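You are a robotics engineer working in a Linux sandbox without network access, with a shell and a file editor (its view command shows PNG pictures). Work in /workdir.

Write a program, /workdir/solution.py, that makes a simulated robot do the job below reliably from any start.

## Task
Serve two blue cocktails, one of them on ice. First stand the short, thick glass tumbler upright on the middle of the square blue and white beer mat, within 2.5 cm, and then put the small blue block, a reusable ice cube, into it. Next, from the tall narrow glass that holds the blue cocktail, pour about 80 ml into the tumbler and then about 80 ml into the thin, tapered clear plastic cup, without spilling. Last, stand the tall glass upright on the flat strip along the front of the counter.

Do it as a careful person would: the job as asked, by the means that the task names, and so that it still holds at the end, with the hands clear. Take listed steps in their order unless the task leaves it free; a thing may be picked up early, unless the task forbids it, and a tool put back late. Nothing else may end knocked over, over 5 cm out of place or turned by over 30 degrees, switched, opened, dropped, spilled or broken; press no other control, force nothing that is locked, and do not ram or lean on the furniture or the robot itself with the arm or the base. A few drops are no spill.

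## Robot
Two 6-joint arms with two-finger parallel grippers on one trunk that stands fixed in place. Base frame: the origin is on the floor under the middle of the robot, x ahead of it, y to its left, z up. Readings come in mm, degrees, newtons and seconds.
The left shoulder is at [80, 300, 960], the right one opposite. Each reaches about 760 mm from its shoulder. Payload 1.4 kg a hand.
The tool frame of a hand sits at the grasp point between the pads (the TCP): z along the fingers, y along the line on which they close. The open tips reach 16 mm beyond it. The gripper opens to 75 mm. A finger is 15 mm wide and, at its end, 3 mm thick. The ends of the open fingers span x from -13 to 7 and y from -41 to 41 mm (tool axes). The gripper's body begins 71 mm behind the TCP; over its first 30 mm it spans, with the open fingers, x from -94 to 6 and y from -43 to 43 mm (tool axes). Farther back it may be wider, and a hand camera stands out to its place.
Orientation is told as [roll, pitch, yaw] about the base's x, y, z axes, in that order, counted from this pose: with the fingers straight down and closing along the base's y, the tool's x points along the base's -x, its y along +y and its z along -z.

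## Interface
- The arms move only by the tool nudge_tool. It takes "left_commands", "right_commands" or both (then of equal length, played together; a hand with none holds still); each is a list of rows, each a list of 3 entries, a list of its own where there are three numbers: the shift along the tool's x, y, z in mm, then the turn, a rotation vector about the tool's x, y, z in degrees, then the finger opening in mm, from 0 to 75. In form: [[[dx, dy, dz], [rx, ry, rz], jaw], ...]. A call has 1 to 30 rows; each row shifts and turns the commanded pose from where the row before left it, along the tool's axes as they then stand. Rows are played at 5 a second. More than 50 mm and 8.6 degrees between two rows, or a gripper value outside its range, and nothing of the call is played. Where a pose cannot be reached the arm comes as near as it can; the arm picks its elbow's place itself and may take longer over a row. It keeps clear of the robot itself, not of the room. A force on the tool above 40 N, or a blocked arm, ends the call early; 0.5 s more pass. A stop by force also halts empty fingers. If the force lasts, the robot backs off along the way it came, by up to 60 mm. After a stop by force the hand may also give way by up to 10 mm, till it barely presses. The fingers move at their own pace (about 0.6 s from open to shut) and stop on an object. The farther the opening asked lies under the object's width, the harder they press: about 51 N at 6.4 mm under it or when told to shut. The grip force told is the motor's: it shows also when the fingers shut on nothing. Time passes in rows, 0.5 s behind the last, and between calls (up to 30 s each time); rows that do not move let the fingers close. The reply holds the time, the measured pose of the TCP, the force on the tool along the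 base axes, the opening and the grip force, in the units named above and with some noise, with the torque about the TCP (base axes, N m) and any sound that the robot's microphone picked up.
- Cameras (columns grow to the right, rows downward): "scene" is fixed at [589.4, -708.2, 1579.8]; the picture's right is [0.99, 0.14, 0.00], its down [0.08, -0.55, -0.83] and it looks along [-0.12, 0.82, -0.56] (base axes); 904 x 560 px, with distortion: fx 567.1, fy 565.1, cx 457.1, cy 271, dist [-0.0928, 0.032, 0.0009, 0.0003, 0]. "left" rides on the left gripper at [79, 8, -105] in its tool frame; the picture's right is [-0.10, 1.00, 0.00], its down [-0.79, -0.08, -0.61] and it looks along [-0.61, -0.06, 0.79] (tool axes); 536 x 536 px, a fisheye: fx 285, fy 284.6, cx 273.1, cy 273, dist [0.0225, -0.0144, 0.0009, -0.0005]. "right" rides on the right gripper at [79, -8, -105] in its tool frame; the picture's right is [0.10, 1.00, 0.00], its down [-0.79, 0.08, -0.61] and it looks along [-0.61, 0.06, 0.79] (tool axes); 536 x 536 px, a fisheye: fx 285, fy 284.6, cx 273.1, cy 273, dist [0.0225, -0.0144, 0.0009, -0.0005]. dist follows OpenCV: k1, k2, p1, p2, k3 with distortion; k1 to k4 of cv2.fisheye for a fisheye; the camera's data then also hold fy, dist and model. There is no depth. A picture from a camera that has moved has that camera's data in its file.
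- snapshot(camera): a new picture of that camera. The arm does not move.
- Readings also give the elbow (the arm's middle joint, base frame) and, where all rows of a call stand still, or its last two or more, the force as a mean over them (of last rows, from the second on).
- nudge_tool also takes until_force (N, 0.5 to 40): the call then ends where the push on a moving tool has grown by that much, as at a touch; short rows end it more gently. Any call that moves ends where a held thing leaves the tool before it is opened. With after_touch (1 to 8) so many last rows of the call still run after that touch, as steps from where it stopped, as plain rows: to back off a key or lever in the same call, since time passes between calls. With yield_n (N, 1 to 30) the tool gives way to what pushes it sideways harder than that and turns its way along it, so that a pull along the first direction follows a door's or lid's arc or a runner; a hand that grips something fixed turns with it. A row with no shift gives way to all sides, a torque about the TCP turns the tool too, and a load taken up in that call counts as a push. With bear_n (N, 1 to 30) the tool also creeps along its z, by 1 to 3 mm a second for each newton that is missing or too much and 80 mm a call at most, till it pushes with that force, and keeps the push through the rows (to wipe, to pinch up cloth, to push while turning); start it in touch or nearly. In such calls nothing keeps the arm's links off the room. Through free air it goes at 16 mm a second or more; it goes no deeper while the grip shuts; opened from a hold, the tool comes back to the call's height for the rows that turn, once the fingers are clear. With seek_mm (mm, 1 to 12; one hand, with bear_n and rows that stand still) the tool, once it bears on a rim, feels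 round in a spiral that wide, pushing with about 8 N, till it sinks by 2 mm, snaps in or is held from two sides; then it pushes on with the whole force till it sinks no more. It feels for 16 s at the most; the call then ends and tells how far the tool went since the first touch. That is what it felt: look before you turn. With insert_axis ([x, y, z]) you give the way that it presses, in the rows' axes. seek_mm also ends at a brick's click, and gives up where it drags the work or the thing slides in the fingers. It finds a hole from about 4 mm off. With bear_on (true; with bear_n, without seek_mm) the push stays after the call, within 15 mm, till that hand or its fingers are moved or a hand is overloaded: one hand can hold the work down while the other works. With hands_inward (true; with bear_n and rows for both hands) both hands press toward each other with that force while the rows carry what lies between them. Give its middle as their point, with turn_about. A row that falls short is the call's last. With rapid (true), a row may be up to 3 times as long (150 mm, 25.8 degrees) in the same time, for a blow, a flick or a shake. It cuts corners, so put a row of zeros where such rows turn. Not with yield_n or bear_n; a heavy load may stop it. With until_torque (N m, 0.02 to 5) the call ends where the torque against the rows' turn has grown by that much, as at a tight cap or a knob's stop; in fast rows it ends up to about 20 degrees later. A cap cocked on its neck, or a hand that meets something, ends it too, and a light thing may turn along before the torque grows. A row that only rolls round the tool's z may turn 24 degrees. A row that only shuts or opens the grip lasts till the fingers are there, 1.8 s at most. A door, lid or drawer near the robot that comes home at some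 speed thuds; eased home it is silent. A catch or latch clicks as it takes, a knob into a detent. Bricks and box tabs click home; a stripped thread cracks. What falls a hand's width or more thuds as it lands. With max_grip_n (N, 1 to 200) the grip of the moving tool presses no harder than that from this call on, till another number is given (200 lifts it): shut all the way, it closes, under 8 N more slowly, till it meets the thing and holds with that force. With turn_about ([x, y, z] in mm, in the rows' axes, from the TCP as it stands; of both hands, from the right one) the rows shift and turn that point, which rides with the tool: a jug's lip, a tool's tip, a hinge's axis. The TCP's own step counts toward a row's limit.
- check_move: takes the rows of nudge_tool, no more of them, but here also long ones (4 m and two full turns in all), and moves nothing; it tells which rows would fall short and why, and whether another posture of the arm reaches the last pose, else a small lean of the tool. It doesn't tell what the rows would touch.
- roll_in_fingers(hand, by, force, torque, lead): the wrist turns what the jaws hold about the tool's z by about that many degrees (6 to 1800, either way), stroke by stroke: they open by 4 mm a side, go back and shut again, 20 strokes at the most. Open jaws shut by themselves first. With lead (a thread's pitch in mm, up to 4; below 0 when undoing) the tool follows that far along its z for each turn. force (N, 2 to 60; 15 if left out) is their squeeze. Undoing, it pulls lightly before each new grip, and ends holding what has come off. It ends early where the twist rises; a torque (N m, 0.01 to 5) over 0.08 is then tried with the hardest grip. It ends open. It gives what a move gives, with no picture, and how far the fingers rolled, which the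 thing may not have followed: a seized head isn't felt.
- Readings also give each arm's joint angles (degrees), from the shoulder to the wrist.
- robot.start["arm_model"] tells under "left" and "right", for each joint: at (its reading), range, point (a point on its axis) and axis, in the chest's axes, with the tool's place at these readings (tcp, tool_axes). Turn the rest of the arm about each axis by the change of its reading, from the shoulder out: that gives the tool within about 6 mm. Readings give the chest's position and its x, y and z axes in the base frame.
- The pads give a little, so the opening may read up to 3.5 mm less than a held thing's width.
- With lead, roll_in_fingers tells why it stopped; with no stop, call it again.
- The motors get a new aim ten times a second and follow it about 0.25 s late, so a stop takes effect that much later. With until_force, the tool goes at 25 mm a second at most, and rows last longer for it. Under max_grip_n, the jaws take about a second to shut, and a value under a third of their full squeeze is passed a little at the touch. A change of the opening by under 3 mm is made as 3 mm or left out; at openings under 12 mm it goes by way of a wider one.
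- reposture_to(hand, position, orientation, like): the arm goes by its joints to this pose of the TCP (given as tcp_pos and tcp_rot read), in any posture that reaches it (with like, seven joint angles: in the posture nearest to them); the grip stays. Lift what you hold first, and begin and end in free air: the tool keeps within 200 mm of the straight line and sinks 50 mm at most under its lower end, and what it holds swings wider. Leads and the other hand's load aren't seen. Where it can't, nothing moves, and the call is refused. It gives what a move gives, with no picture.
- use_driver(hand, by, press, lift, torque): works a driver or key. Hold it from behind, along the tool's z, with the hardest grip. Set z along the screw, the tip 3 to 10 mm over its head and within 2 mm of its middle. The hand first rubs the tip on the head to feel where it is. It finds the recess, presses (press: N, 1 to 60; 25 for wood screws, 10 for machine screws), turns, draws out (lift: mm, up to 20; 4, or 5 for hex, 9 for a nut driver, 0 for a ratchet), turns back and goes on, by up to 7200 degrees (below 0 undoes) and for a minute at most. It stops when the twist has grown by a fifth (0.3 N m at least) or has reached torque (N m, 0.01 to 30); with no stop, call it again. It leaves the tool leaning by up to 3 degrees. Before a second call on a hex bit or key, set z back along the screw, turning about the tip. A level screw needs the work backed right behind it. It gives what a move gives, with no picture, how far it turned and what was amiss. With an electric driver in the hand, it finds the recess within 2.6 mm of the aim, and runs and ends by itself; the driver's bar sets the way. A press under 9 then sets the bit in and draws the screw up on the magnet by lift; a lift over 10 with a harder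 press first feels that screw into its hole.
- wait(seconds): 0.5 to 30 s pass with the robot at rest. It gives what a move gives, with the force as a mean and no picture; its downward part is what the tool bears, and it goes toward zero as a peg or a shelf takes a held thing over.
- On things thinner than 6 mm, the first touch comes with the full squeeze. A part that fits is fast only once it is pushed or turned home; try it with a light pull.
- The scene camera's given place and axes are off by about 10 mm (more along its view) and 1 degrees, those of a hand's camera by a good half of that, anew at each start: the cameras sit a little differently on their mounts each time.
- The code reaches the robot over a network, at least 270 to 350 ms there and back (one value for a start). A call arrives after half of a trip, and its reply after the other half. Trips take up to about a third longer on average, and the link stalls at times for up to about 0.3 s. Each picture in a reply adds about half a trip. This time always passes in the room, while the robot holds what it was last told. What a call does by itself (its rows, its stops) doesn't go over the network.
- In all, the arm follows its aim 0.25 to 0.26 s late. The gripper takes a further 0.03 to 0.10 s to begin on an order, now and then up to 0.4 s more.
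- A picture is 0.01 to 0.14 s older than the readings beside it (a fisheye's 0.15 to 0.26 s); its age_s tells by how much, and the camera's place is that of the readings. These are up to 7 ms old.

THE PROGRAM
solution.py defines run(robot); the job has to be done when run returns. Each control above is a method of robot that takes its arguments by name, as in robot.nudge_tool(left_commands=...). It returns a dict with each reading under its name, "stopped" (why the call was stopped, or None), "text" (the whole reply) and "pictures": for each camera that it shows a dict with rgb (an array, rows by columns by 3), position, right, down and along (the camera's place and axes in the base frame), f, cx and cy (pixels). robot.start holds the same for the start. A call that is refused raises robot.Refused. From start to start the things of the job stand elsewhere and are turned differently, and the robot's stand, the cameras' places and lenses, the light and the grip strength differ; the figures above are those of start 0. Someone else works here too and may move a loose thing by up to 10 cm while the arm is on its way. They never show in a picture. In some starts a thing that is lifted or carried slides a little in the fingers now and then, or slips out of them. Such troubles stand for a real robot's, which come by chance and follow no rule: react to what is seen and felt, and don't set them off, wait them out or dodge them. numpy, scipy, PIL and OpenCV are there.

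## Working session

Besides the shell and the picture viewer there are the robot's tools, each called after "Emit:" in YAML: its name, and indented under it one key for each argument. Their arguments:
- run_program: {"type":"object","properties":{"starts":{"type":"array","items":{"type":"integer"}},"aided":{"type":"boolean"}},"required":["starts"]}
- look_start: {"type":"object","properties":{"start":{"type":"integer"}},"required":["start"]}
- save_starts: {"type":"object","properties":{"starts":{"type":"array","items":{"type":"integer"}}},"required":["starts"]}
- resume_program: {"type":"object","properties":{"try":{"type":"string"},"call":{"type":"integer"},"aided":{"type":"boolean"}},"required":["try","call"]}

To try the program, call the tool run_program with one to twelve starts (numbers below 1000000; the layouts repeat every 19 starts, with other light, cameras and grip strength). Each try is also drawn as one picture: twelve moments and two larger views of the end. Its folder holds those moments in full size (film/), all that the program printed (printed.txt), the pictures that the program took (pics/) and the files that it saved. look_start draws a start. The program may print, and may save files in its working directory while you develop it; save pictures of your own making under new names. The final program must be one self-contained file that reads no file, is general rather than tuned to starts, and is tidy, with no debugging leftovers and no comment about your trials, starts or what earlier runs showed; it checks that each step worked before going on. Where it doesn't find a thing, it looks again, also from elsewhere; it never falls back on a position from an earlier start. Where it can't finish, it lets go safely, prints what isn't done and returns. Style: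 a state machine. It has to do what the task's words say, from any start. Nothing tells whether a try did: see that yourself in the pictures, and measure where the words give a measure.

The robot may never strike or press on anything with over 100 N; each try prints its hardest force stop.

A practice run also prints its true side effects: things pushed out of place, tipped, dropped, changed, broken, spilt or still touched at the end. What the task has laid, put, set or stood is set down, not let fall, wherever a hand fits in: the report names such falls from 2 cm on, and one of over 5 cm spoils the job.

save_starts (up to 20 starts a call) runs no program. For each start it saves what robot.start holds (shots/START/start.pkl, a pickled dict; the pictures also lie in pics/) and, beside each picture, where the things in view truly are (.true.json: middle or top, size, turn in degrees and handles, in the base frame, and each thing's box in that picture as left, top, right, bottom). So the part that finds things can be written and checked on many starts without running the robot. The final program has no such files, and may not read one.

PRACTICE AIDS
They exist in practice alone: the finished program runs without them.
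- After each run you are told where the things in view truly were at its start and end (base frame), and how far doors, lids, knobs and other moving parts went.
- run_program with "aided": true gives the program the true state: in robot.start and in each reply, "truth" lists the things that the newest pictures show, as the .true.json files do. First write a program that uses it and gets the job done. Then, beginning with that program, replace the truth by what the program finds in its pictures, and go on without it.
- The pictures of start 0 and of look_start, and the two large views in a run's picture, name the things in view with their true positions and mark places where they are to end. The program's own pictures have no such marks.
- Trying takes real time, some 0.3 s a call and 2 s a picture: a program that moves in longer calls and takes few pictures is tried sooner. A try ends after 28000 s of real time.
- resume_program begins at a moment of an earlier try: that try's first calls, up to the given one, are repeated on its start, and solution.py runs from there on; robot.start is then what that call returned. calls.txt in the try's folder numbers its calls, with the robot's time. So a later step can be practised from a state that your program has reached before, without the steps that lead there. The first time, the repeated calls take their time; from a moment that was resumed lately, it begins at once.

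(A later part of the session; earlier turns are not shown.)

```bash
cd /workdir && cat src/k_job.py
```

```text
# ---------------------------------------------------------------- the job

class Job:
    """The state machine. Each state is a method that returns the next state, or None at the end."""

    SERVING = 80.0   # ml
    STEPS, SETBACKS = 80, 10   # after so many of either, the job is given up

    def __init__(self, robot):
        self.robot, self.crew = robot, Crew(robot)
        self.world, self.planner = self.crew.world, self.crew.planner
        self.strip = None                           # an x that lies well on the counter's front strip
        self.shifts = 0                             # how often a thing was moved to make room
        self.iced = self.glass_stood = False
        self.served = {"tumbler": 0.0, "cup": 0.0}  # ml
        self.volume = None                          # ml in the tall glass
        self.pour = None                            # the way to pour into the vessel that is next
        self.lag = 1.9                              # tilt that a pour needs beyond the reckoned one
        self.tipped = None                          # the steepest tilt of a pour that is not yet gauged

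    def run(self):
        state, steps, setbacks = self.prepare, 0, 0
        while state and setbacks < self.SETBACKS + 3:
            steps += 1
            try:
                state = state() if steps < self.STEPS and setbacks < self.SETBACKS else self.give_up()
            except (Setback, self.robot.Refused) as setback:
                print(f"Setback: {setback}")
                state, setbacks = self.recover, setbacks + 1
        for name, served in self.served.items():
            print(f"Poured into the {name}: {served:.0f} ml")
        for step in self.undone():
            print(f"Not done: {step}")

    # -- what is left to do

    def off_mat(self):
        """Whether the tumbler has to be stood on the mat; with the ice in it, only if it is near the limit."""
        places = self.world.places
        return (not {"tumbler", "mat"} <= places.keys()
                or flat_distance(places["tumbler"], places["mat"]) > (22 if self.iced else 17))

    def thirsty(self):
        return [name for name, served in self.served.items() if served < self.SERVING - 7]

    def undone(self):
        return (["standing the tumbler on the mat"] * self.off_mat()
                + ["putting the ice cube into the tumbler"] * (not self.iced)
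                + [f"pouring into the {name}" for name in self.thirsty()]
                + ["standing the tall glass on the strip"] * (not self.glass_stood))

    def choose(self):
        """The first step that isn't done."""
        load = self.crew.hand.load
        if self.world.confirmed != SHAPES.keys():
            return self.survey
        if load and load.name == "glass":
            if self.tipped is not None:
                return self.gauge_glass
            return self.aim_pour if self.iced and self.thirsty() else self.stand_glass
        if load:
            return self.place_tumbler if load.name == "tumbler" else self.lower_cube
        if not self.iced and "cube" not in self.world.places:
            return self.check_ice
        if self.off_mat():
            return self.take_tumbler
        if not self.iced:
            return self.take_cube
        return self.take_glass if self.thirsty() or not self.glass_stood else self.finish

    # -- states

    def prepare(self):
        for hand in self.crew.hands:
            position, axes = hand.aim
            hand.move([(at_height(position, max(position[2], 1000)), axes), self.crew.rest(hand)])
            hand.calibrate()
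        return self.survey

    def survey(self):
        scene = self.crew.glance()
        for name in ("glass", "tumbler", "mat", "cube", "cup"):
            if name not in self.world.confirmed:
                self.crew.search(name, scene)
        if self.strip is None:
            self.strip = np.mean([self.world.places[name][0] for name in ("glass", "tumbler", "mat", "cube")])
        return self.choose()

    def take(self, name, onward):
        """Picks a thing up or, where that can't be done, makes room for it."""
        self.crew.glance()
        if self.planner.grasp(self.crew.hands, name, onward):
            self.crew.pick(name, onward)
        else:
            self.make_room(name, onward)

    def make_room(self, name, onward):
        """Moves the tall glass away if that helps, or else the thing itself, if need be after its neighbours."""
        hands, planner, places = self.crew.hands, self.planner, self.world.places
        self.shifts += 1
        if self.shifts > 4:
            raise Setback(f"no room can be made for the {name}")
        if name != "glass":
            glass = places.pop("glass")
            helps = planner.grasp(hands, name, onward)
            places["glass"] = glass
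            if helps:
                return self.move_away("glass", name)
        for other in sorted(places.keys() - {name, "mat", "cup"}, key=lambda k: flat_distance(places[k], places[name])):
            if planner.grasp(hands, name, lambda hand, load: planner.placing(hand, load, self.handy_spots(name))[1]):
                break
            self.move_away(other, name)
        self.crew.carry(name, self.handy_spots(name))

    def handy_spots(self, name):
        """Free places that both hands reach."""
        return self.planner.free_spots(name, [self.strip - 40, self.strip], np.arange(-150, 151, 30))

    def move_away(self, name, other):
        places = self.world.places
        spots = self.planner.free_spots(name, [self.strip], np.arange(-480, 121 if name == "glass" else 361, 30))
        self.crew.carry(name, [spot for spot in spots
                               if min(flat_distance(spot, places[k]) for k in (other, "mat")) > 200])

    def take_tumbler(self):
        self.take("tumbler", lambda hand, load: self.planner.placing(hand, load, [self.world.top("mat")])[1])
        return self.choose()

    def place_tumbler(self):
        crew, hand = self.crew, self.crew.hand
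        crew.close_in("mat", lambda: raised(self.planner.placing(hand, hand.load, [self.world.top("mat")])[0], LIFT))
        crew.stand_at([self.world.top("mat")])
        crew.inspect("tumbler", hand.aim)
        return self.choose()

    def cube_placing(self, hand, load):
        return self.planner.placing(hand, load, [self.world.top("tumbler") - 45 * UP], ["tumbler"])

    def take_cube(self):
        self.take("cube", lambda hand, load: self.cube_placing(hand, load)[1])
        return self.choose()

    def lower_cube(self):
        crew, hand = self.crew, self.crew.hand
        crew.find_seat(crew.close_in("tumbler", lambda: raised(self.cube_placing(hand, hand.load)[0], 65)))
        (_, axes), comfort = self.cube_placing(hand, hand.load)
        if comfort < -1.5:
            crew.stand_at(self.planner.free_spots("cube", [self.strip - 40, self.strip], np.arange(-240, 241, 30)))
            return self.choose()
        hover = self.world.top("tumbler") + 12 * UP - axes @ hand.load.foot, axes
        crew.go(raised(hover, 6))
        hand.move([hover], speed=40.0)
        hand.settle(1.5, 1.2)
        opening = hand.load.width + 7
        depth = self.room_for_fingers(hover, opening)
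        try:
            for share, tries in ((0.5, 1), (1.0, 0)):
                hand.move([raised(hover, -share * depth)], speed=35.0)
                crew.check_hold()
                if hand.error()[0][2] < -12:
                    raise Setback("the cube caught on the rim")
                hand.settle(2.0, 2.0, tries)
            hand.grip(opening)
            crew.unload()
        finally:
            hand.move([raised(hover, 6)], speed=60.0, weight=0.0, trim=np.zeros(6))
        hand.grip(OPENINGS["cube"])
        return self.check_ice

    def check_ice(self):
        """Looks whether the tumbler's inside is blue; if not, the cube has to be found again."""
        crew, pose = self.crew, self.crew.hand.aim
        for higher in (0, 50, 100):
            view = crew.inspect("tumbler", raised(pose, higher))
            inside = np.stack(combinations((-9, 0, 9), (-9, 0, 9), (28, 38, 48)), 1)
            pixels = view.project(self.world.places["tumbler"][None, :3] + inside)
            if np.mean(view.sees(pixels) & (sample(view.channels["blue"], pixels) > 0.15)) > 0.6:
                self.iced = True
                self.world.confirmed.add("cube")
                break
        else:
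            self.world.forget("cube")
        return self.choose()

    def room_for_fingers(self, pose, opening):
        """How far the tool can sink from a pose before the fingers meet the tumbler's rim or the cube its floor."""
        layers = FINGER.reshape(-1, 6, 3)
        points = np.linspace(layers[:-1], layers[1:], 12).reshape(-1, 3)
        points = posed(both_fingers(points, opening), *pose) - self.world.top("tumbler")
        to_floor = (pose[0] + pose[1] @ self.crew.hand.load.foot)[2] - COUNTER - 18
        return min(points[np.hypot(points[:, 0], points[:, 1]) > 35.5, 2].min(), to_floor)

    def take_glass(self):
        def onward(hand, load):
            comforts = [self.planner.pour(hand, load, name)[1] for name in self.thirsty()] + [10]
            return min(comforts[0], max(min(comforts), 1))

        self.take("glass", onward)
        self.glass_stood = False
        return self.choose()

    def aim_pour(self):
        """Plans the next pour and makes sure that its vessel stands where the plan has it."""
        hand, target = self.crew.hand, self.thirsty()[0]
        self.pour, comfort = self.planner.pour(hand, hand.load, target)
        if comfort <= 0:
            return self.stand_glass
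        self.crew.inspect(target, self.beside_vessel())
        return self.gauge_glass if self.pour.holds(self.world) else self.aim_pour

    def beside_vessel(self):
        positions, axes = self.pour.poses(self.world, self.crew.hand.load, np.zeros(1))
        return positions[0], axes[0]

    def gauge_glass(self):
        """Before and after each pour: how the glass sits in the fingers and how much has left it."""
        hand, target, poured = self.crew.hand, self.pour.target, self.tipped is not None
        seat, volume = hand.load.axes, self.read_level()
        if volume is None and not poured:
            return self.stand_glass
        if volume is None:
            volume = self.likely_volume()[1]
        if poured or self.served[target]:
            self.served[target] += self.volume - volume
        if poured:
            change = np.clip(self.tipped - brimming_tilt(volume), -3, 7) - self.lag
            trust = 0.6 if np.linalg.norm(turn_vector(seat.T @ hand.load.axes)) < 1 else 0.2
            self.lag += trust * (change if self.volume - volume > 6 else max(change, 0))
        self.volume, self.tipped, self.crew.weights["glass"] = volume, None, glass_weight(volume)
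        if poured or target not in self.thirsty() or not self.pour.holds(self.world):
            return self.choose()
        if hand.holds_badly() or (hand.load.slid() > 6 and not floor_shows(hand)):
            return self.stand_glass
        return self.tip_glass

    def read_level(self):
        """The ml in the glass, or None. A reading counts if it is as expected or agrees with one from elsewhere."""
        crew, hand, readings = self.crew, self.crew.hand, []
        for higher in (0, 35, 70, 105):
            crew.go(self.planner.above(hand, self.beside_vessel(), higher))
            view = crew.observe()[0]
            if not crew.find_seat(view):
                continue
            bounds, expected = self.likely_volume()
            volume, score = CloseUp(hand.in_tool_axes(view)).volume(hand.load, UP @ hand.pose()[1], bounds, expected)
            if score < 0.42:
                continue
            alike = [reading for reading in readings if abs(reading - volume) < 6]
            if alike or expected is not None and abs(volume - expected) < 8:
                return np.mean([volume, *alike])
            readings.append(volume)
        return None

    def likely_volume(self):
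        """The bounds of what the glass can hold now, and what it most likely holds."""
        if self.volume is None:
            return (120, 320), None
        if self.tipped is None:
            return (self.volume - 20, self.volume + 20), self.volume
        left = min(self.volume, capacity(max(self.tipped - self.lag, 1)))
        return (left - 35, self.volume + 12), left

    def tip_glass(self):
        """Tips the glass briskly to the brink, slowly on and back. The first pour stays well short of a serving."""
        crew, hand, served = self.crew, self.crew.hand, self.served[self.pour.target]
        portion = self.SERVING - served - (28 if served < 25 else 0)
        tilt = min(brimming_tilt(self.volume - portion) + self.lag, 87)

        def sweep(end, rate, **options):
            start = hand.load.tilt(hand.aim[1])
            tilts = np.linspace(start, end, 2 + int(abs(end - start) / 4))[1:]
            hand.move(list(zip(*self.pour.poses(self.world, hand.load, tilts))), 110.0, rate, **options)
            crew.check_hold()

        crew.go(self.beside_vessel())
        trim = hand.trim
        try:
            sweep(brimming_tilt(self.volume) + self.lag - 6, 22.0)
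            hand.settle(3.0, 1.0, tries=2)
            sweep(tilt, 4.0, weight=glass_weight(self.volume - portion))
            hand.reading = self.robot.wait(seconds=2.0)
        finally:
            self.tipped = hand.load.tilt(hand.pose()[1])
            sweep(0, 25.0, trim=trim)
        return self.gauge_glass

    def stand_glass(self):
        crew = self.crew
        crew.glance()
        ys = np.arange(-480, 241, 30) if not self.thirsty() else np.arange(-90, 91, 30)
        crew.stand_at(self.planner.free_spots("glass", [self.strip - 20, self.strip, self.strip + 20], ys))
        crew.inspect("glass", crew.hand.aim)
        self.glass_stood = not self.thirsty()
        return self.choose()

    def finish(self):
        self.crew.park()
        self.crew.glance()
        return self.choose() if self.off_mat() else None

    def recover(self):
        """After a setback: if the load is gone, lifts the hand clear and looks for it."""
        crew, hand = self.crew, self.crew.hand
        hand.reading = self.robot.wait(seconds=0.5)
        if hand.lost_load():
            name = hand.load.name
            if name != "cube":   # the cube is first sought in the tumbler
                self.world.forget(name)
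            crew.unload()
            hand.move([self.planner.above(hand, hand.aim, 40)], speed=60.0, weight=0.0, trim=np.zeros(6))
            hand.grip(OPENINGS[name])
        return self.choose()

    def give_up(self):
        crew, load = self.crew, self.crew.hand.load
        self.world.confirmed = set(SHAPES)
        if load and not crew.hand.lost_load():
            crew.stand_at([crew.origin], -np.inf)
        crew.unload()
        crew.park()


def run(robot):
    Job(robot).run()
```

```bash
cd /workdir && cat src/a_head.py src/d_fingers.py; grep -n "class CloseUp" -A95 src/i_level.py | head -170
```

```text
"""Serve two blue cocktails, one of them on ice. Lengths are in mm, angles in degrees."""
import copy
import itertools
from typing import NamedTuple

import cv2
import numpy as np
from scipy.linalg import block_diag
from scipy.spatial.transform import Rotation

UP = np.array([0.0, 0.0, 1.0])
FINGERS_DOWN = np.diag([-1.0, 1.0, -1.0])
COUNTER = 900.0
WORK_AREA = np.array([[320.0, -650.0], [830.0, 650.0]])
RANDOM = np.random.default_rng(0)


class Setback(Exception):
    """A step did not go as planned."""


def turn(vector):
    """Rotation matrix for a rotation vector in degrees."""
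    return cv2.Rodrigues(np.radians(np.asarray(vector, float)))[0]


def turn_vector(matrix):
    return Rotation.from_matrix(matrix).as_rotvec(degrees=True)


def heading(azimuth):
    a = np.radians(azimuth)
    return np.stack([np.cos(a), np.sin(a), np.zeros_like(a)], -1)


def bearing(vector):
    return np.degrees(np.arctan2(vector[..., 1], vector[..., 0]))


def flat_distance(a, b):
    return float(np.hypot(a[0] - b[0], a[1] - b[1]))


def at_height(point, z):
    return np.array([point[0], point[1], z], float)


def around(point, reach):
    """The corners of a square region on the counter."""
    return point[:2] + np.array([[-reach], [reach]])


def attitude(azimuth, pitch):
    """Tool axes with the fingers `pitch` off straight down, pointing towards `azimuth`."""
    azimuth, pitch = np.broadcast_arrays(np.asarray(azimuth, float), np.radians(pitch))
    ahead, sine, cosine = heading(azimuth), np.sin(pitch)[..., None], np.cos(pitch)[..., None]
    return np.stack([-cosine * ahead - sine * UP, heading(azimuth + 90), sine * ahead - cosine * UP], -1)


def posed(points, position, axes):
    """Points given in a frame's axes, for one pose of that frame or for many."""
    return position[..., None, :] + points @ np.swapaxes(axes, -1, -2)


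def combinations(*choices):
    """One flat array for each choice, together covering all their combinations."""
    return [part.ravel().astype(float) for part in np.meshgrid(*choices, indexing="ij")]


def unit(vectors):
    return vectors / (np.linalg.norm(vectors, axis=-1, keepdims=True) + 1e-12)


def dot(a, b):
    return np.sum(a * b, -1)


def across(vectors):
    """Unit normals of directions in a picture."""
    return unit(np.stack([-vectors[..., 1], vectors[..., 0]], -1))


# ---------------------------------------------------------------- the gripper's own shape

# The outline of one finger as its camera sees it: x, y from the pad, z in tool axes.
FINGER_EDGE = np.array([[6, 21.7, -45], [6, 7.4, -10.8], [6, 2.7, 16], [6, 0, 16], [-6.7, 0, 16], [-35.8, 0, -25]])
FINGER = np.array([[x, y, z] for z, wide, thick in ((16, -7, 3), (2, -17, 5.5), (-11, -26, 7.5), (-25, -42, 13),
                                                    (-48, -90, 23), (-71, -94, 25))
                   for x in (6, (6 + wide) / 2, wide) for y in (0, thick)], float)
PALM = np.stack(combinations(np.linspace(-94, 8, 5), np.linspace(-48, 48, 5), (-62, -101)), 1)
# Balls (x, y, z, radius) around the gripper's motor, the camera and the camera's bracket.
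BALLS = np.array([[-44, 0, -120, 40], [-44, 0, -160, 42], [79, 0, -105, 18], [50, 0, -117, 14], [20, 0, -128, 14.0]])
MIRROR = np.array([1, -1, 1])


class Silhouette(Shape):
    channel, contrast = "shade", 0.25


def both_fingers(points, opening):
    points = points + [0, opening / 2, 0]
    return np.concatenate([points, points * MIRROR])


def find_mount(view, opening):
    """How a hand's camera is shifted and turned on its mount, from the fingers in a view posed in tool axes.

    Also returns the share of the fingers' outline that was found.
    """
    counts = (10, 6, 2, 4, 10)
    edges = list(zip(FINGER_EDGE, FINGER_EDGE[1:], counts))
    points = both_fingers(np.concatenate([np.linspace(a, b, n + 2)[1:-1] for a, b, n in edges]), opening)
    tangents = np.concatenate([np.tile(unit(b - a), (n, 1)) for a, b, n in edges])
    tangents = np.concatenate([tangents, -tangents * MIRROR])

    def pixels_for(x, points=points):
        return view.lens((points - view.position - x[:3]) @ view.axes @ turn(x[3:]))

    x = np.zeros(6)
    normals = across(pixels_for(x, points + 0.1 * tangents) - pixels_for(x))
    shifts = np.stack(combinations(*[np.arange(-16, 16.1, 2)] * 3), 1)
    pixels, dark = view.lens((points - view.position - shifts[:, None]) @ view.axes), view.channels["dark"]
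    steps = sample(dark, pixels - 2.5 * normals) - sample(dark, pixels + 2.5 * normals)
    x[:3] = shifts[np.argmax(np.clip(steps, -0.5, 0.5).mean(1))]
    for reach in (5, 3, 2):
        pixels = pixels_for(x)
        offsets, weights = trace(view, Silhouette(), pixels, normals, reach, 1.0)
        targets = pixels + offsets[:, None] * normals

        def residuals(x):
            return dot(pixels_for(x) - targets, normals)

        x, _ = solve(residuals, x, weights, np.array([6, 6, 6, 0.4, 0.4, 0.4]), np.zeros(6), 0.5 + 0.3 * reach)
    return x[:3], turn(x[3:]), float(np.mean(weights * (np.abs(residuals(x)) < 1.0)))
61:class CloseUp:
62-    """A view, posed in tool axes, of the tall glass in or between the fingers."""
63-
64-    def __init__(self, view):
65-        self.view = view
66-        logs = np.log(cv2.GaussianBlur(view.rgb, (0, 0), 0.7) + 12)
67-        self.tint = cv2.GaussianBlur(logs @ np.float32([-1, 0.5, 0.5]), (0, 0), 0.8)
68-        right, down = (cv2.Sobel(logs, -1, *order, scale=1 / 8) for order in ((1, 0), (0, 1)))
69-        xx, xy, yy = (cv2.GaussianBlur(part.mean(2), (0, 0), 1.2) for part in (right ** 2, right * down, down ** 2))
70-        self.grain = np.array([xx - yy, 2 * xy]) / (xx + yy + 0.03 ** 2)
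71-
72-    def follow(self, curves, foot, axes):
73-        """For curves on the glass: how well an edge runs along each, and how much bluer it is below than above."""
74-        pixels = self.view.project(posed(curves, foot, axes).astype(np.float32))
75-        normals = across(np.gradient(pixels, axis=-2))
76-        x, y = np.moveaxis(normals, -1, 0)
77-        edges = sample(self.grain[0], pixels) * (x * x - y * y) + sample(self.grain[1], pixels) * 2 * x * y
78-        steps = sample(self.tint, pixels + 2.5 * normals) - sample(self.tint, pixels - 2.5 * normals)
79-        return edges.mean(-1), np.clip(steps / 0.15, -1, 1).mean(-1)
80-
81-    def locate(self, load, play):
82-        """The load as the picture shows it, and how well. `play` is how far it may be off: see `ways`."""
83-        closing, upright = np.eye(3)[1], load.axes[:, 2]
84-        ways = np.array([upright, np.cross(closing, upright), closing])   # three shifts; turns about the last two
85-        mean, spread = np.zeros(5), np.diag(play ** 2)
86-        for count in (3000, 1500, 800, 500, 500, 500, 500):
87-            guesses = RANDOM.multivariate_normal(mean, spread, count)
88-            turns = Rotation.from_rotvec(guesses[:, 3:] @ ways[1:], degrees=True).as_matrix()
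89-            feet, axes = turns @ load.foot + guesses[:, :3] @ ways, turns @ load.axes
90-            eyes = np.einsum("ni,nij->nj", self.view.position - feet, axes)
91-            edges, steps = self.follow(glass_curves(eyes), feet[:, None], axes[:, None])
92-            scores = edges @ [0.12, 0.1, 0.13, 0.1, 0.25, 0.15, 0.15] - 0.3 * steps[:, 0]
93-            best = np.argsort(0.01 * np.sum((guesses / play) ** 2, 1) - scores)[:40]
94-            mean, spread = guesses[best].mean(0), 1.5 * np.cov(guesses[best].T) + np.diag((play / 60) ** 2)
95-        k = best[0]
96-        return load._replace(foot=feet[k], axes=axes[k]), float(scores[k])
97-
98-    def volume(self, load, up, bounds, expected):
99-        """The ml in the glass, from the edges of the cocktail's surface, and how well these show."""
100-        eye, up, scores = (self.view.position - load.foot) @ load.axes, up @ load.axes, []
101-        possible = (VOLUMES > max(bounds[0], 17)) & (VOLUMES < max(bounds[1], 25))
102-        levels, volumes = LEVELS[possible], VOLUMES[possible]
103-        for tilts in zip(*combinations(*[(-2.4, -1.2, 0, 1.2, 2.4)] * 2)):
104-            curves = np.stack(disc_edges(eye, levels[:, None], 1.35, turn([*tilts, 0]) @ up), 1)
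105-            edges, steps = self.follow(curves, load.foot, load.axes)
106-            scores.append(edges @ [0.6, 0.4] + steps @ [0.4, 0.1] - 0.008 * np.sum(np.square(tilts)))
107-        scores = np.max(scores, 0)
108-        surprise = 0 if expected is None else np.minimum(((volumes - expected) / 40) ** 2, 1)
109-        k = np.argmax(scores + 0.004 * levels - 0.2 * surprise)   # edges behind the glass show low down only
110-        return float(volumes[k]), float(scores[k])
111-
112-
113-# ---------------------------------------------------------------- how a load sits in the fingers
114-# Each of these takes a view that is posed in tool axes, and returns the load as it shows there and how well it does.
115-
116-def seat_of_glass(view, load):
117-    close_up = CloseUp(view)
118-    best, best_score = close_up.locate(load, np.array([0.7, 0.5, 0.3, 0.25, 0.5]))
119-    for slide in (0, 22, 44):
120-        guess = load._replace(foot=load.foot - slide * load.axes[:, 2])
121-        found, score = close_up.locate(guess, np.array([9, 4, 1.5, 1.5, 6]))
122-        if score > best_score + 0.04:   # edges behind the glass can mimic a small slide
123-            best, best_score = found, score
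124-        if best_score > 0.7:
125-            break
126-    return best, best_score
127-
128-
129-def seat_of_tumbler(view, load):
130-    view = copy.copy(view)
131-    view.position, view.axes = (view.position - load.foot) @ load.axes, load.axes.T @ view.axes
132-    places = TUMBLER_FLOOR.candidates(view, around(np.zeros(2), 16), np.arange(-24, 7, 3.0), 3) + [np.zeros(4)]
133-    best = max((fit(view, TUMBLER_FLOOR, place) for place in places), key=lambda sighting: sighting.score)
134-    return load._replace(foot=load.foot + load.axes @ best.place[:3]), best.score
135-
136-
137-def seat_of_cube(view, load):
138-    def pose_for(x):
139-        swing = turn([0, x[2], 0])
140-        return swing @ load.foot + [x[0], x[3], x[1]], swing @ load.axes
141-
142-    x, _, score = fit_outline(view, CUBE, pose_for, np.zeros(4), np.array([8, 8, 8, 1.0]), (24, 16, 10, 4, 2, 1.5))
143-    foot, axes = pose_for(x)
144-    return load._replace(foot=foot, axes=axes), score
145-
146-
147-SEATS = {"glass": seat_of_glass, "tumbler": seat_of_tumbler, "cube": seat_of_cube}
```

```bash
cd /workdir && ls runs/016_start5018 && cat runs/016_start5018/printed.txt | head -40; ls runs/016_start5018/pics | wc -l; ls dev; cat dev/mk.sh
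```

```text
calls.txt
film
film.png
pics
printed.txt
solution.py
Setback: the right hand was stopped: stopped in row 10 (right hand): the arm was blocked; the commanded pose is now the measured one
Poured into the tumbler: 73 ml
Poured into the cup: 83 ml
148
base0.py
bundle.py
calls.py
cam.py
cdata.py
cmpseat.py
devlog.py
e1.py
e2.py
e3.py
e4.py
e5.py
e6.py
ends.py
fake.py
farseat.py
fingerfit.py
fuzz.py
gdata.py
kin.py
mk.sh
mont.py
near.py
near2.py
notes.sh
replay.py
replay2.py
runv.py
show.py
showlev.py
showseat.py
tchain.py
tcube.py
tcup.py
tcup2.py
tcup3.py
tcup4.py
tcup5.py
tcup6.py
tcup7.py
tcup8.py
tcupvol.py
tfit.py
tgap.py
thand.py
theld.py
tice.py
tlev.py
tlev2.py
tnear.py
tpitch.py
tplan.py
tpose.py
tpour.py
tpre.py
tprof.py
truepose.py
tscan.py
tscene.py
tscore.py
tseat.py
tseat2.py
tseat3.py
tseat4.py
tseat5.py
tstiff.py
ttip.py
tunwrap.py
util.py
#!/bin/bash
cd /workdir; cat src/*.py dev/devlog.py dev/$1.py > solution.py; python3 -m py_compile solution.py
```

```bash
cd /workdir && cut -c1-150 runs/016_start5018/calls.txt | sed -n 60,175p
```

```text
60 122.9 s nudge_tool
61 123.3 s snapshot
62 125.8 s nudge_tool
63 127.5 s nudge_tool
64 129.4 s nudge_tool
65 131.1 s nudge_tool
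66 132.8 s nudge_tool
67 135.2 s nudge_tool
68 137.1 s nudge_tool
69 139.6 s nudge_tool
70 141.2 s nudge_tool
71 144.1 s nudge_tool
72 145.2 s nudge_tool
73 147.6 s nudge_tool
74 148.0 s snapshot
75 148.8 s snapshot
76 151.1 s nudge_tool
77 153.2 s nudge_tool
78 153.7 s snapshot
79 157.0 s nudge_tool
80 158.7 s nudge_tool
81 159.1 s snapshot
82 162.3 s nudge_tool
83 164.0 s nudge_tool
84 165.8 s nudge_tool
85 170.5 s nudge_tool
86 170.9 s snapshot
87 174.6 s nudge_tool
88 179.1 s nudge_tool
89 179.4 s snapshot
90 183.3 s nudge_tool
91 183.7 s snapshot
92 187.4 s nudge_tool
93 187.8 s snapshot
94 191.5 s nudge_tool
95 195.8 s nudge_tool
96 197.5 s nudge_tool
97 202.4 s nudge_tool
98 205.2 s wait
99 210.7 s nudge_tool
100 211.1 s snapshot
101 216.1 s nudge_tool
102 216.4 s snapshot
103 220.6 s nudge_tool
104 221.0 s snapshot
105 226.2 s nudge_tool
106 227.9 s nudge_tool
107 231.6 s nudge_tool
108 234.4 s wait
109 240.1 s nudge_tool
110 240.5 s snapshot
111 247.3 s nudge_tool
112 247.7 s snapshot
113 251.6 s nudge_tool
114 252.0 s snapshot
115 257.5 s nudge_tool
116 259.3 s nudge_tool
117 264.0 s nudge_tool
118 266.8 s wait
119 272.9 s nudge_tool
120 273.3 s snapshot
121 277.4 s nudge_tool
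122 277.8 s snapshot
123 282.5 s nudge_tool
124 282.8 s snapshot
125 286.7 s nudge_tool
126 287.1 s snapshot
127 288.2 s snapshot
128 295.2 s nudge_tool
129 295.6 s snapshot
130 299.1 s nudge_tool
131 302.2 s nudge_tool
132 305.7 s nudge_tool
133 307.0 s nudge_tool
134 309.9 s nudge_tool
135 312.9 s nudge_tool
136 313.2 s snapshot
137 314.0 s snapshot
138 315.9 s nudge_tool
139 318.2 s nudge_tool
140 318.6 s snapshot
141 321.8 s nudge_tool
142 323.5 s nudge_tool
143 323.9 s snapshot
144 327.1 s nudge_tool
145 328.8 s nudge_tool
146 330.4 s nudge_tool
147 332.3 s nudge_tool
148 336.8 s nudge_tool
149 337.1 s snapshot
150 341.2 s nudge_tool
151 344.2 s nudge_tool
152 350.3 s nudge_tool
153 350.6 s snapshot
154 355.6 s nudge_tool
155 356.0 s snapshot
156 360.2 s nudge_tool
157 360.6 s snapshot
158 364.8 s nudge_tool
159 365.2 s snapshot
160 369.2 s nudge_tool
161 369.6 s snapshot
162 371.2 s snapshot
163 378.1 s nudge_tool
164 378.5 s snapshot
165 382.5 s nudge_tool
166 385.5 s nudge_tool
167 388.2 s nudge_tool
168 391.2 s nudge_tool
169 394.7 s nudge_tool
170 395.8 s reposture_to
171 397.2 s wait
172 402.3 s nudge_tool
173 407.2 s nudge_tool
174 407.6 s snapshot
175 411.9 s nudge_tool
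```

```bash
cd /workdir && cut -c1-150 runs/016_start5018/calls.txt | sed -n 176,260p | tr '\n' ';'; echo; ls runs/016_start5018/pics | grep png | tr '\n' ' '; cat dev/devlog.py; cat dev/e6.py; cat dev/mont.py; cat dev/farseat.py
```

```text
176 412.2 s snapshot;177 416.3 s nudge_tool;178 416.7 s snapshot;179 420.9 s nudge_tool;180 421.2 s snapshot;181 425.3 s nudge_tool;182 425.7 s snapshot;183 427.2 s snapshot;184 434.3 s nudge_tool;185 434.7 s snapshot;186 438.6 s nudge_tool;187 441.5 s nudge_tool;188 444.4 s nudge_tool;189 447.5 s nudge_tool;190 450.4 s nudge_tool;191 454.3 s nudge_tool;192 455.6 s nudge_tool;193 459.5 s nudge_tool;194 461.8 s nudge_tool;195 462.2 s snapshot;196 462.9 s snapshot;197 464.6 s nudge_tool;198 466.5 s nudge_tool;199 466.9 s snapshot;200 470.1 s nudge_tool;201 471.9 s nudge_tool;202 472.3 s snapshot;203 475.5 s nudge_tool;204 477.2 s nudge_tool;205 478.9 s nudge_tool;206 480.7 s nudge_tool;207 485.2 s nudge_tool;208 485.6 s snapshot;209 489.1 s nudge_tool;210 495.5 s nudge_tool;211 495.9 s snapshot;212 500.7 s nudge_tool;213 501.0 s snapshot;214 506.7 s nudge_tool;215 508.4 s nudge_tool;216 512.9 s nudge_tool;217 515.8 s wait;218 522.0 s nudge_tool;219 522.4 s snapshot;220 523.6 s snapshot;221 527.3 s nudge_tool;222 527.6 s snapshot;223 531.1 s nudge_tool;224 534.2 s nudge_tool;225 537.2 s nudge_tool;226 538.5 s nudge_tool;227 541.4 s nudge_tool;228 544.3 s nudge_tool;229 544.6 s snapshot;230 548.0 s nudge_tool;231 548.4 s snapshot;
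000_left.png 000_right.png 000_scene.png 002_left.png 005_right.png 006_scene.png 008_right.png 011_right.png 013_right.png 016_right.png 019_right.png 020_scene.png 024_right.png 030_right.png 038_right.png 043_right.png 046_right.png 056_right.png 057_scene.png 060_right.png 066_right.png 073_right.png 077_right.png 093_right.png 094_scene.png 097_right.png 101_right.png 107_right.png 111_right.png 113_right.png 116_right.png 125_right.png 127_right.png 129_right.png 137_right.png 139_right.png 141_right.png 149_right.png 151_right.png 153_right.png 155_right.png 156_scene.png 158_right.png 166_right.png 167_scene.png 170_right.png 173_right.png 180_right.png 185_right.png 187_right.png 189_right.png 191_right.png 194_right.png 195_scene.png 197_right.png 208_right.png 211_right.png 213_right.png 215_right.png 217_right.png 218_scene.png 220_right.png 231_right.png 232_scene.png 235_right.png 238_right.png 244_right.png 248_right.png 250_right.png 257_right.png 258_scene.png 260_right.png 267_right.png 269_scene.png 

import pickle, time as _time, traceback
LOG = []
np.set_printoptions(precision=1, suppress=True, linewidth=200)
NM = {'tumbler': 'tumbler', 'glass': 'tall glass', 'cup': 'plastic cup', 'mat': 'beer mat', 'cube': 'small block'}
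JOB = []
class Rec:
    def __init__(s, robot):
        s.r = robot; s.start = robot.start; s.Refused = robot.Refused; s.tag = ''; s.truth = {}; s.n = 0; s.t = 0; s.stack = []
        s.add('start', {}, robot.start)
    def add(s, name, kw, r):
        d = {k: (v if k != 'pictures' else {c: {a: b for a, b in pc.items() if a != 'rgb'} for c, pc in v.items()}) for k, v in r.items()}
        d['call'] = name; d['kw'] = kw; d['tag'] = '/'.join(s.stack); d['n'] = s.n; s.t = r.get('time', s.t)
        if JOB:
            d['hands'] = {h.name: dict(command=h.command, aim=h.aim, weight=h.weight, centre=h.centre, offsets=h.offsets.copy(), mount=h.mount, stated=h.stated_mount, trim=h.trim,
                                       load=h.load and tuple(h.load), opening=h.opening) for h in JOB[0].crew.hands}
            d['places'] = {k: v.copy() for k, v in JOB[0].world.places.items()}; d['scene'] = JOB[0].crew.scene.offsets.copy(); d['volume'] = JOB[0].volume
        for t in r.get('truth', []):
            o = s.truth.get(t['name'])
            if o and JOB and t['name'] in NM.values() and flat_distance(o['centre'], t['centre']) > 8 and not any(h.load and NM[h.load.name] == t['name'] for h in JOB[0].crew.hands):
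                say('  TRUTH moved', t['name'], np.array(o['centre']), '->', np.array(t['centre']))
            s.truth[t['name']] = t
        LOG.append(d)
    def __getattr__(s, name):
        def f(**kw):
            s.n += 1; r = getattr(s.r, name)(**kw); s.add(name, kw, r)
            if r.get('stopped'): say('STOPPED', r['stopped'])
            for k in r:
                if 'sound' in k or 'hear' in k: say(k, r[k])
            return r
        return f
def say(*a):
    print('#%d t%.0f' % (REC.n, REC.t), *a, file=NOTES, flush=True)
def wrap(cls, name, after=None, loud=False):
    f = getattr(cls, name)
    def g(self, *a, **k):
        REC.stack.append(name)
        if loud: say('==' if cls is Job else '--', name, *[x for x in a if isinstance(x, (str, float))])
        try:
            r = f(self, *a, **k)
        except Setback as e:
            if not getattr(e, 'told', 0): say('SETBACK', e); e.told = 1
            raise
        finally:
            REC.stack.pop()
        if after: after(self, r, *a, **k)
        return r
    setattr(cls, name, g)
def tru(name):
    t = REC.truth.get(NM[name])
    return np.array([t['centre'][0], t['centre'][1], t['foot_top_z'][0]]) if t else np.zeros(3)
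def a_absorb(w, r, view, name, s):
    if not r: return say('  REJECTED', name, s.place, s.tilt, s.score)
    say('  saw', getattr(view.eye, 'name', 'scene'), name, 'score %.2f' % s.score, 'z %.1f' % (s.place[2] - COUNTER - SHAPES[name].foot), 'tilt', s.tilt, 'd %.0f' % np.linalg.norm(view.position - s.place[:3]), 'map-true', (w.places[name][:3] - tru(name))[:2])
def a_spot(c, r, view, name, S, least):
    if not r: say('  miss', getattr(view.eye, 'name', 'scene'), name, 'least', least, [('%.2f' % s.score, s.place[:2].round()) for s in S[:1]])
def a_settle(h, r, *a, **k):
    say('  settled', h.name, 'at', h.aim[0].round(), 'err', *h.error(), 'trim', h.trim)
def a_pick(c, r, name, onward):
    say('  holds', name, c.hand.name, 'pitch', c.hand.load.pitch, 'az %.0f' % (bearing(c.hand.aim[1][:, 1]) - 90), 'width', c.hand.load.width, c.hand.width(), 'foot', c.hand.load.foot, 'offsets', c.hand.offsets)
def instrument(robot):
    global REC, NOTES
    NOTES = open('notes.txt', 'w'); REC = Rec(robot)
    for n in 'prepare survey take_tumbler place_tumbler take_cube lower_cube check_ice take_glass aim_pour gauge_glass tip_glass stand_glass finish recover give_up'.split(): wrap(Job, n, loud=True)
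    wrap(Map, 'absorb', a_absorb); wrap(Crew, 'accept', a_spot); wrap(Hand, 'settle', a_settle); wrap(Crew, 'pick', a_pick, True)
    for n in 'search inspect stand_at let_go'.split(): wrap(Crew, n, loud=True)
    wrap(Hand, 'calibrate', lambda h, r: say('  mount', h.name, r, h.mount[0] - h.stated_mount[0]))
    wrap(Hand, 'grip', lambda h, r, o: say('  grip', o, '->', r, 'err', *h.error()))
    for cls, n, f in EXTRA: wrap(cls, n, f)
    job = Job(REC); JOB.append(job)
    return job
EXTRA = [
    (Job, 'gauge_glass', lambda j, r, *a: say('  GAUGE', 'V %.1f' % j.volume, j.served, 'lag %.2f' % j.lag)),
    (CloseUp, 'volume', lambda c, r, *a: say('  level', r, 'bounds', a[2], 'expected', a[3])),
    (CloseUp, 'locate', lambda c, r, *a: say('  located %.2f' % r[1], 'shift', r[0].foot - a[0].foot, 'grip %.1f' % (-r[0].foot @ r[0].axes[:, 2]), 'lean', r[0].lean())),
    (Job, 'tip_glass', lambda j, r, *a: say('  TIP had %.2f' % j.tipped, 'plan', j.pour.direction - j.pour.azimuth, j.pour.azimuth)),
    (Job, 'room_for_fingers', lambda j, r, *a: say('  depth', r)),
    (Job, 'check_ice', lambda j, r, *a: say('  iced', j.iced)),
    (Crew, 'last_look', lambda c, r, n: say('  last look', n, r if r is None else (r - c.world.places[n])[:2])),
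]
def _seat(f):
    def g(view, load):
        l, s = f(view, load); say('  seat', load.name, '%.2f' % s, 'shift', l.foot - load.foot, 'slid %.1f' % np.linalg.norm(l.foot - l.seat), 'lean', l.lean()); return l, s
    return g
for _k in list(SEATS): SEATS[_k] = _seat(SEATS[_k])
def finish_log():
    pickle.dump(LOG, open('log.pkl', 'wb'))
    if JOB: say('END', JOB[0].served, JOB[0].volume)


def run(robot):
    job = instrument(robot); Job.SETBACKS = 4; Job.STEPS = 55
    try:
        job.run()
    except Exception:
        traceback.print_exc(); say(traceback.format_exc())
    finally:
        finish_log()
import sys
from PIL import Image, ImageDraw
import os
def mont(files,out='/tmp/a.png',cols=3,scale=1.0,rot=True):
    ims=[]
    for f in files:
        im=Image.open(f).convert('RGB')
        if rot and im.size[0]==im.size[1]: im=im.rotate(180)
        if scale!=1: im=im.resize((int(im.size[0]*scale),int(im.size[1]*scale)),Image.LANCZOS)
        ImageDraw.Draw(im).text((4,4),os.path.basename(f),fill=(255,255,0))
        ims.append(im)
    w=max(i.size[0] for i in ims); h=max(i.size[1] for i in ims)
    cols=min(cols,len(ims))
    W=Image.new('RGB',(w*cols,h*((len(ims)+cols-1)//cols)))
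    for i,im in enumerate(ims): W.paste(im,((i%cols)*w,(i//cols)*h))
    W.save(out)
if __name__=='__main__':
    mont(sys.argv[3:],cols=int(sys.argv[1]),scale=float(sys.argv[2]))
import sys,glob,json,os,numpy as np
sys.dont_write_bytecode=True
exec(open('/workdir/dev/cmpseat.py').read().split('for arg in')[0])
U=float(sys.argv[1]); f0=m.CloseUp.follow; m.CloseUp.follow=lambda s,c,f,a,unseen=0.:f0(s,c,f,a,U if unseen else 0.)
for arg in sys.argv[2:]:
    run,_,ns=arg.partition(':'); fs=sorted(glob.glob(run+'/pics/*right.png'))
    v=m.View(pic(fs[1])); v.position,v.axes=p0,A0
    sh,tw,sc=m.find_mount(v,75.); p1,A1=p0+sh,A0@tw
    ax=m.attitude(0,75.); fresh=m.Load('glass',(-88*m.UP)@ax,ax.T,75.)
    for f in fs:
        n=int(os.path.basename(f)[:3])
        if str(n) not in ns.split(','): continue
        v=m.View(pic(f)); v.position,v.axes=p1,A1; c=m.CloseUp(v)
        r=[c.locate(fresh._replace(foot=fresh.foot-k*fresh.axes[:,2]),np.array([9,4,1.5,1.5,6])) for k in (0,18,36,54)]
        print(run[-4:],n,' | '.join('%.2f g%.0f l%.0f f%.0f'%(s,-l.foot@l.axes[:,2],l.lean()[1],l.foot@np.cross([0,1,0],l.axes[:,2])) for l,s in r),flush=True)
```

```bash
cd /workdir && python3 dev/mont.py 4 0.75 runs/016_start5018/pics/{107,111,166,173,180,185,191,197}_right.png
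```

```text
(no output)
```

View /tmp/a.png

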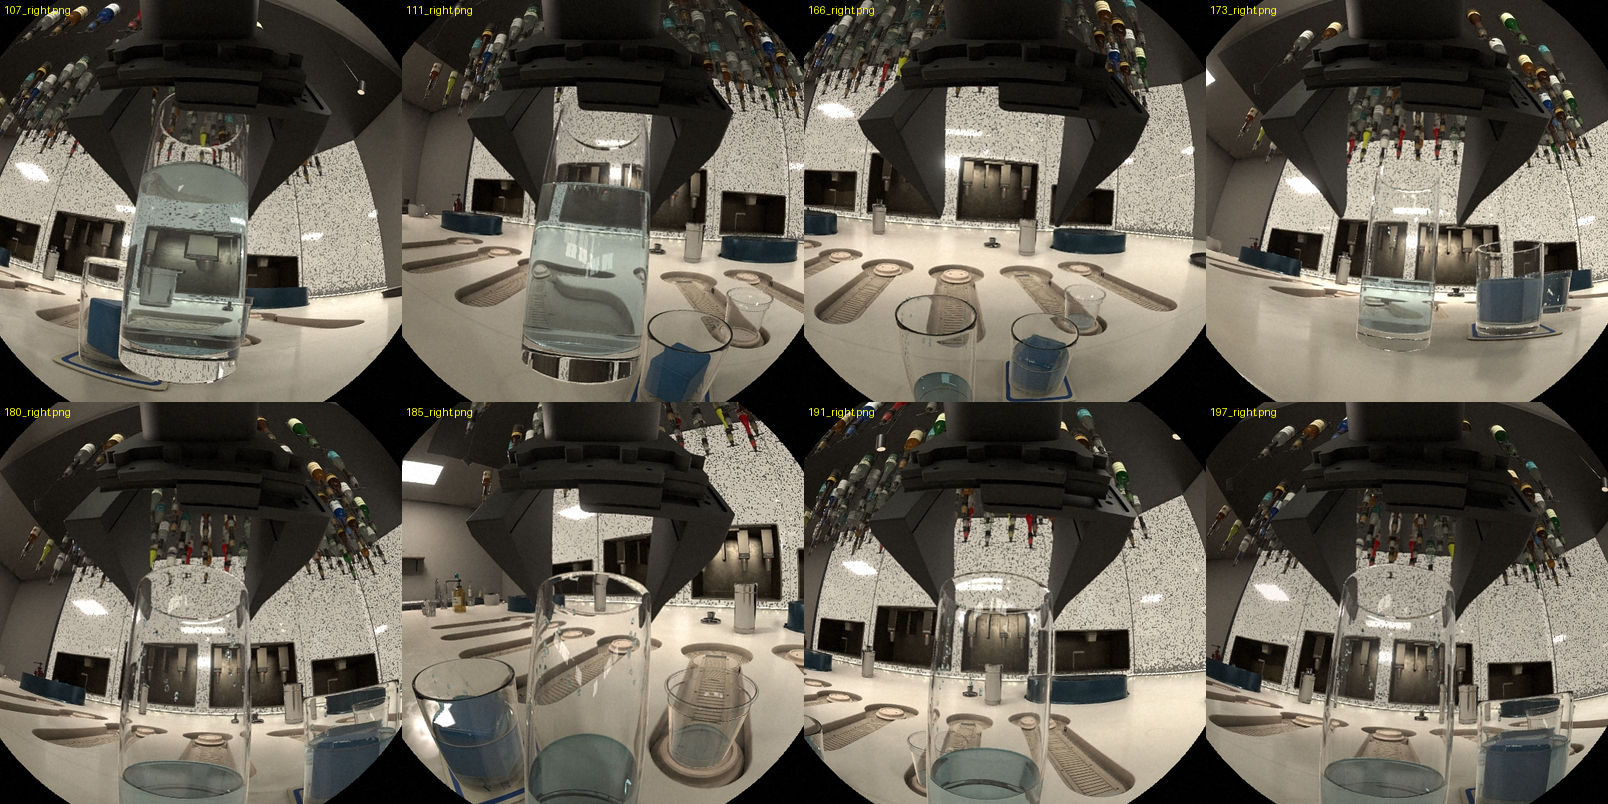

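```bash
cd /workdir && ls runs/*/notes.txt | sed 's/_start.*//' | sort | uniq -c; for b in 009 010 011 012 013 014 015; do echo -n "$b: "; cat runs/${b}_*/notes.txt 2>/dev/null | grep "seat glass" | awk '{print $5}' | sort -n | awk '{a[NR]=$1} END{if(NR) print NR, "min", a[1], a[2], a[3], a[4],a[5], "p10", a[int(NR*0.1)+1], "med", a[int(NR/2)+1]; else print "none"}'; done; grep -n "LIFT" src/*.py | head -20; cat dev/cmpseat.py
```

```text
      4 runs/008
     12 runs/009
     12 runs/011
      8 runs/012
     12 runs/013
     12 runs/014
009: none
010: none
011: none
012: 116 min 0.75 0.76 0.76 0.77 0.77 p10 0.79 med 0.88
013: 153 min 0.49 0.64 0.66 0.66 0.67 p10 0.77 med 0.88
014: 177 min 0.42 0.44 0.46 0.46 0.48 p10 0.80 med 0.88
015: none
src/h_plan.py:7:LIFT = 30.0
src/h_plan.py:98:                comfort = min(comforts[i], known[kind], hand.ease(positions[i] + LIFT * UP, axes[i], load) - 2)
src/h_plan.py:114:                           self.comfort(hand, positions + LIFT * UP, axes, opening, load, ignore, standing=True),
src/j_crew.py:235:        hand.move([raised(grasp.pose, LIFT)], speed=30.0, weight=self.weights[name])
src/j_crew.py:250:        self.go(raised(pose, LIFT))
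src/j_crew.py:254:        for height, tries in ((LIFT, 2), (6, 1)):
src/k_job.py:133:        crew.close_in("mat", lambda: raised(self.planner.placing(hand, hand.load, [self.world.top("mat")])[0], LIFT))
"""cmpseat.py RUNS: the glass's seat by the old and the new build, where it is in the right hand"""
import sys,glob,json,os,numpy as np
sys.dont_write_bytecode=True
from PIL import Image
import importlib.util
def mod(p):
    sp=importlib.util.spec_from_file_location('s',p); m=importlib.util.module_from_spec(sp); sp.loader.exec_module(m); return m
o,m=mod('/tmp/sol_016.py'),mod('/tmp/sol_new.py')
def pic(f):
    j=json.load(open(f[:-4]+'.json')); j['rgb']=np.array(Image.open(f).convert('RGB')); return j
along=np.array([[0.10,1.0,0.0],[-0.79,0.08,-0.61],[-0.61,0.06,0.79]]).T; u,_,vt=np.linalg.svd(along); A0=u@vt; p0=np.array([79,-8,-105.])
for arg in sys.argv[1:]:
    run,_,ns=arg.partition(':'); fs=sorted(glob.glob(run+'/pics/*right.png'))
    v=m.View(pic(fs[1])); v.position,v.axes=p0,A0
    sh,tw,sc=m.find_mount(v,75.); p1,A1=p0+sh,A0@tw
    ax=m.attitude(0,75.); fresh=m.Load('glass',(-88*m.UP)@ax,ax.T,75.); out=[]
    for f in fs:
        n=int(os.path.basename(f)[:3])
        if str(n) not in ns.split(','): continue
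        v=m.View(pic(f)); v.position,v.axes=p1,A1
        out.append('%d: '%n+' / '.join('%.2f g%.0f l%.0f'%(s,-l.foot@l.axes[:,2],l.lean()[1]) for l,s in (k.seat_of_glass(v,fresh) for k in (o,m))))
    print(run[-4:],' | '.join(out),flush=True)
```

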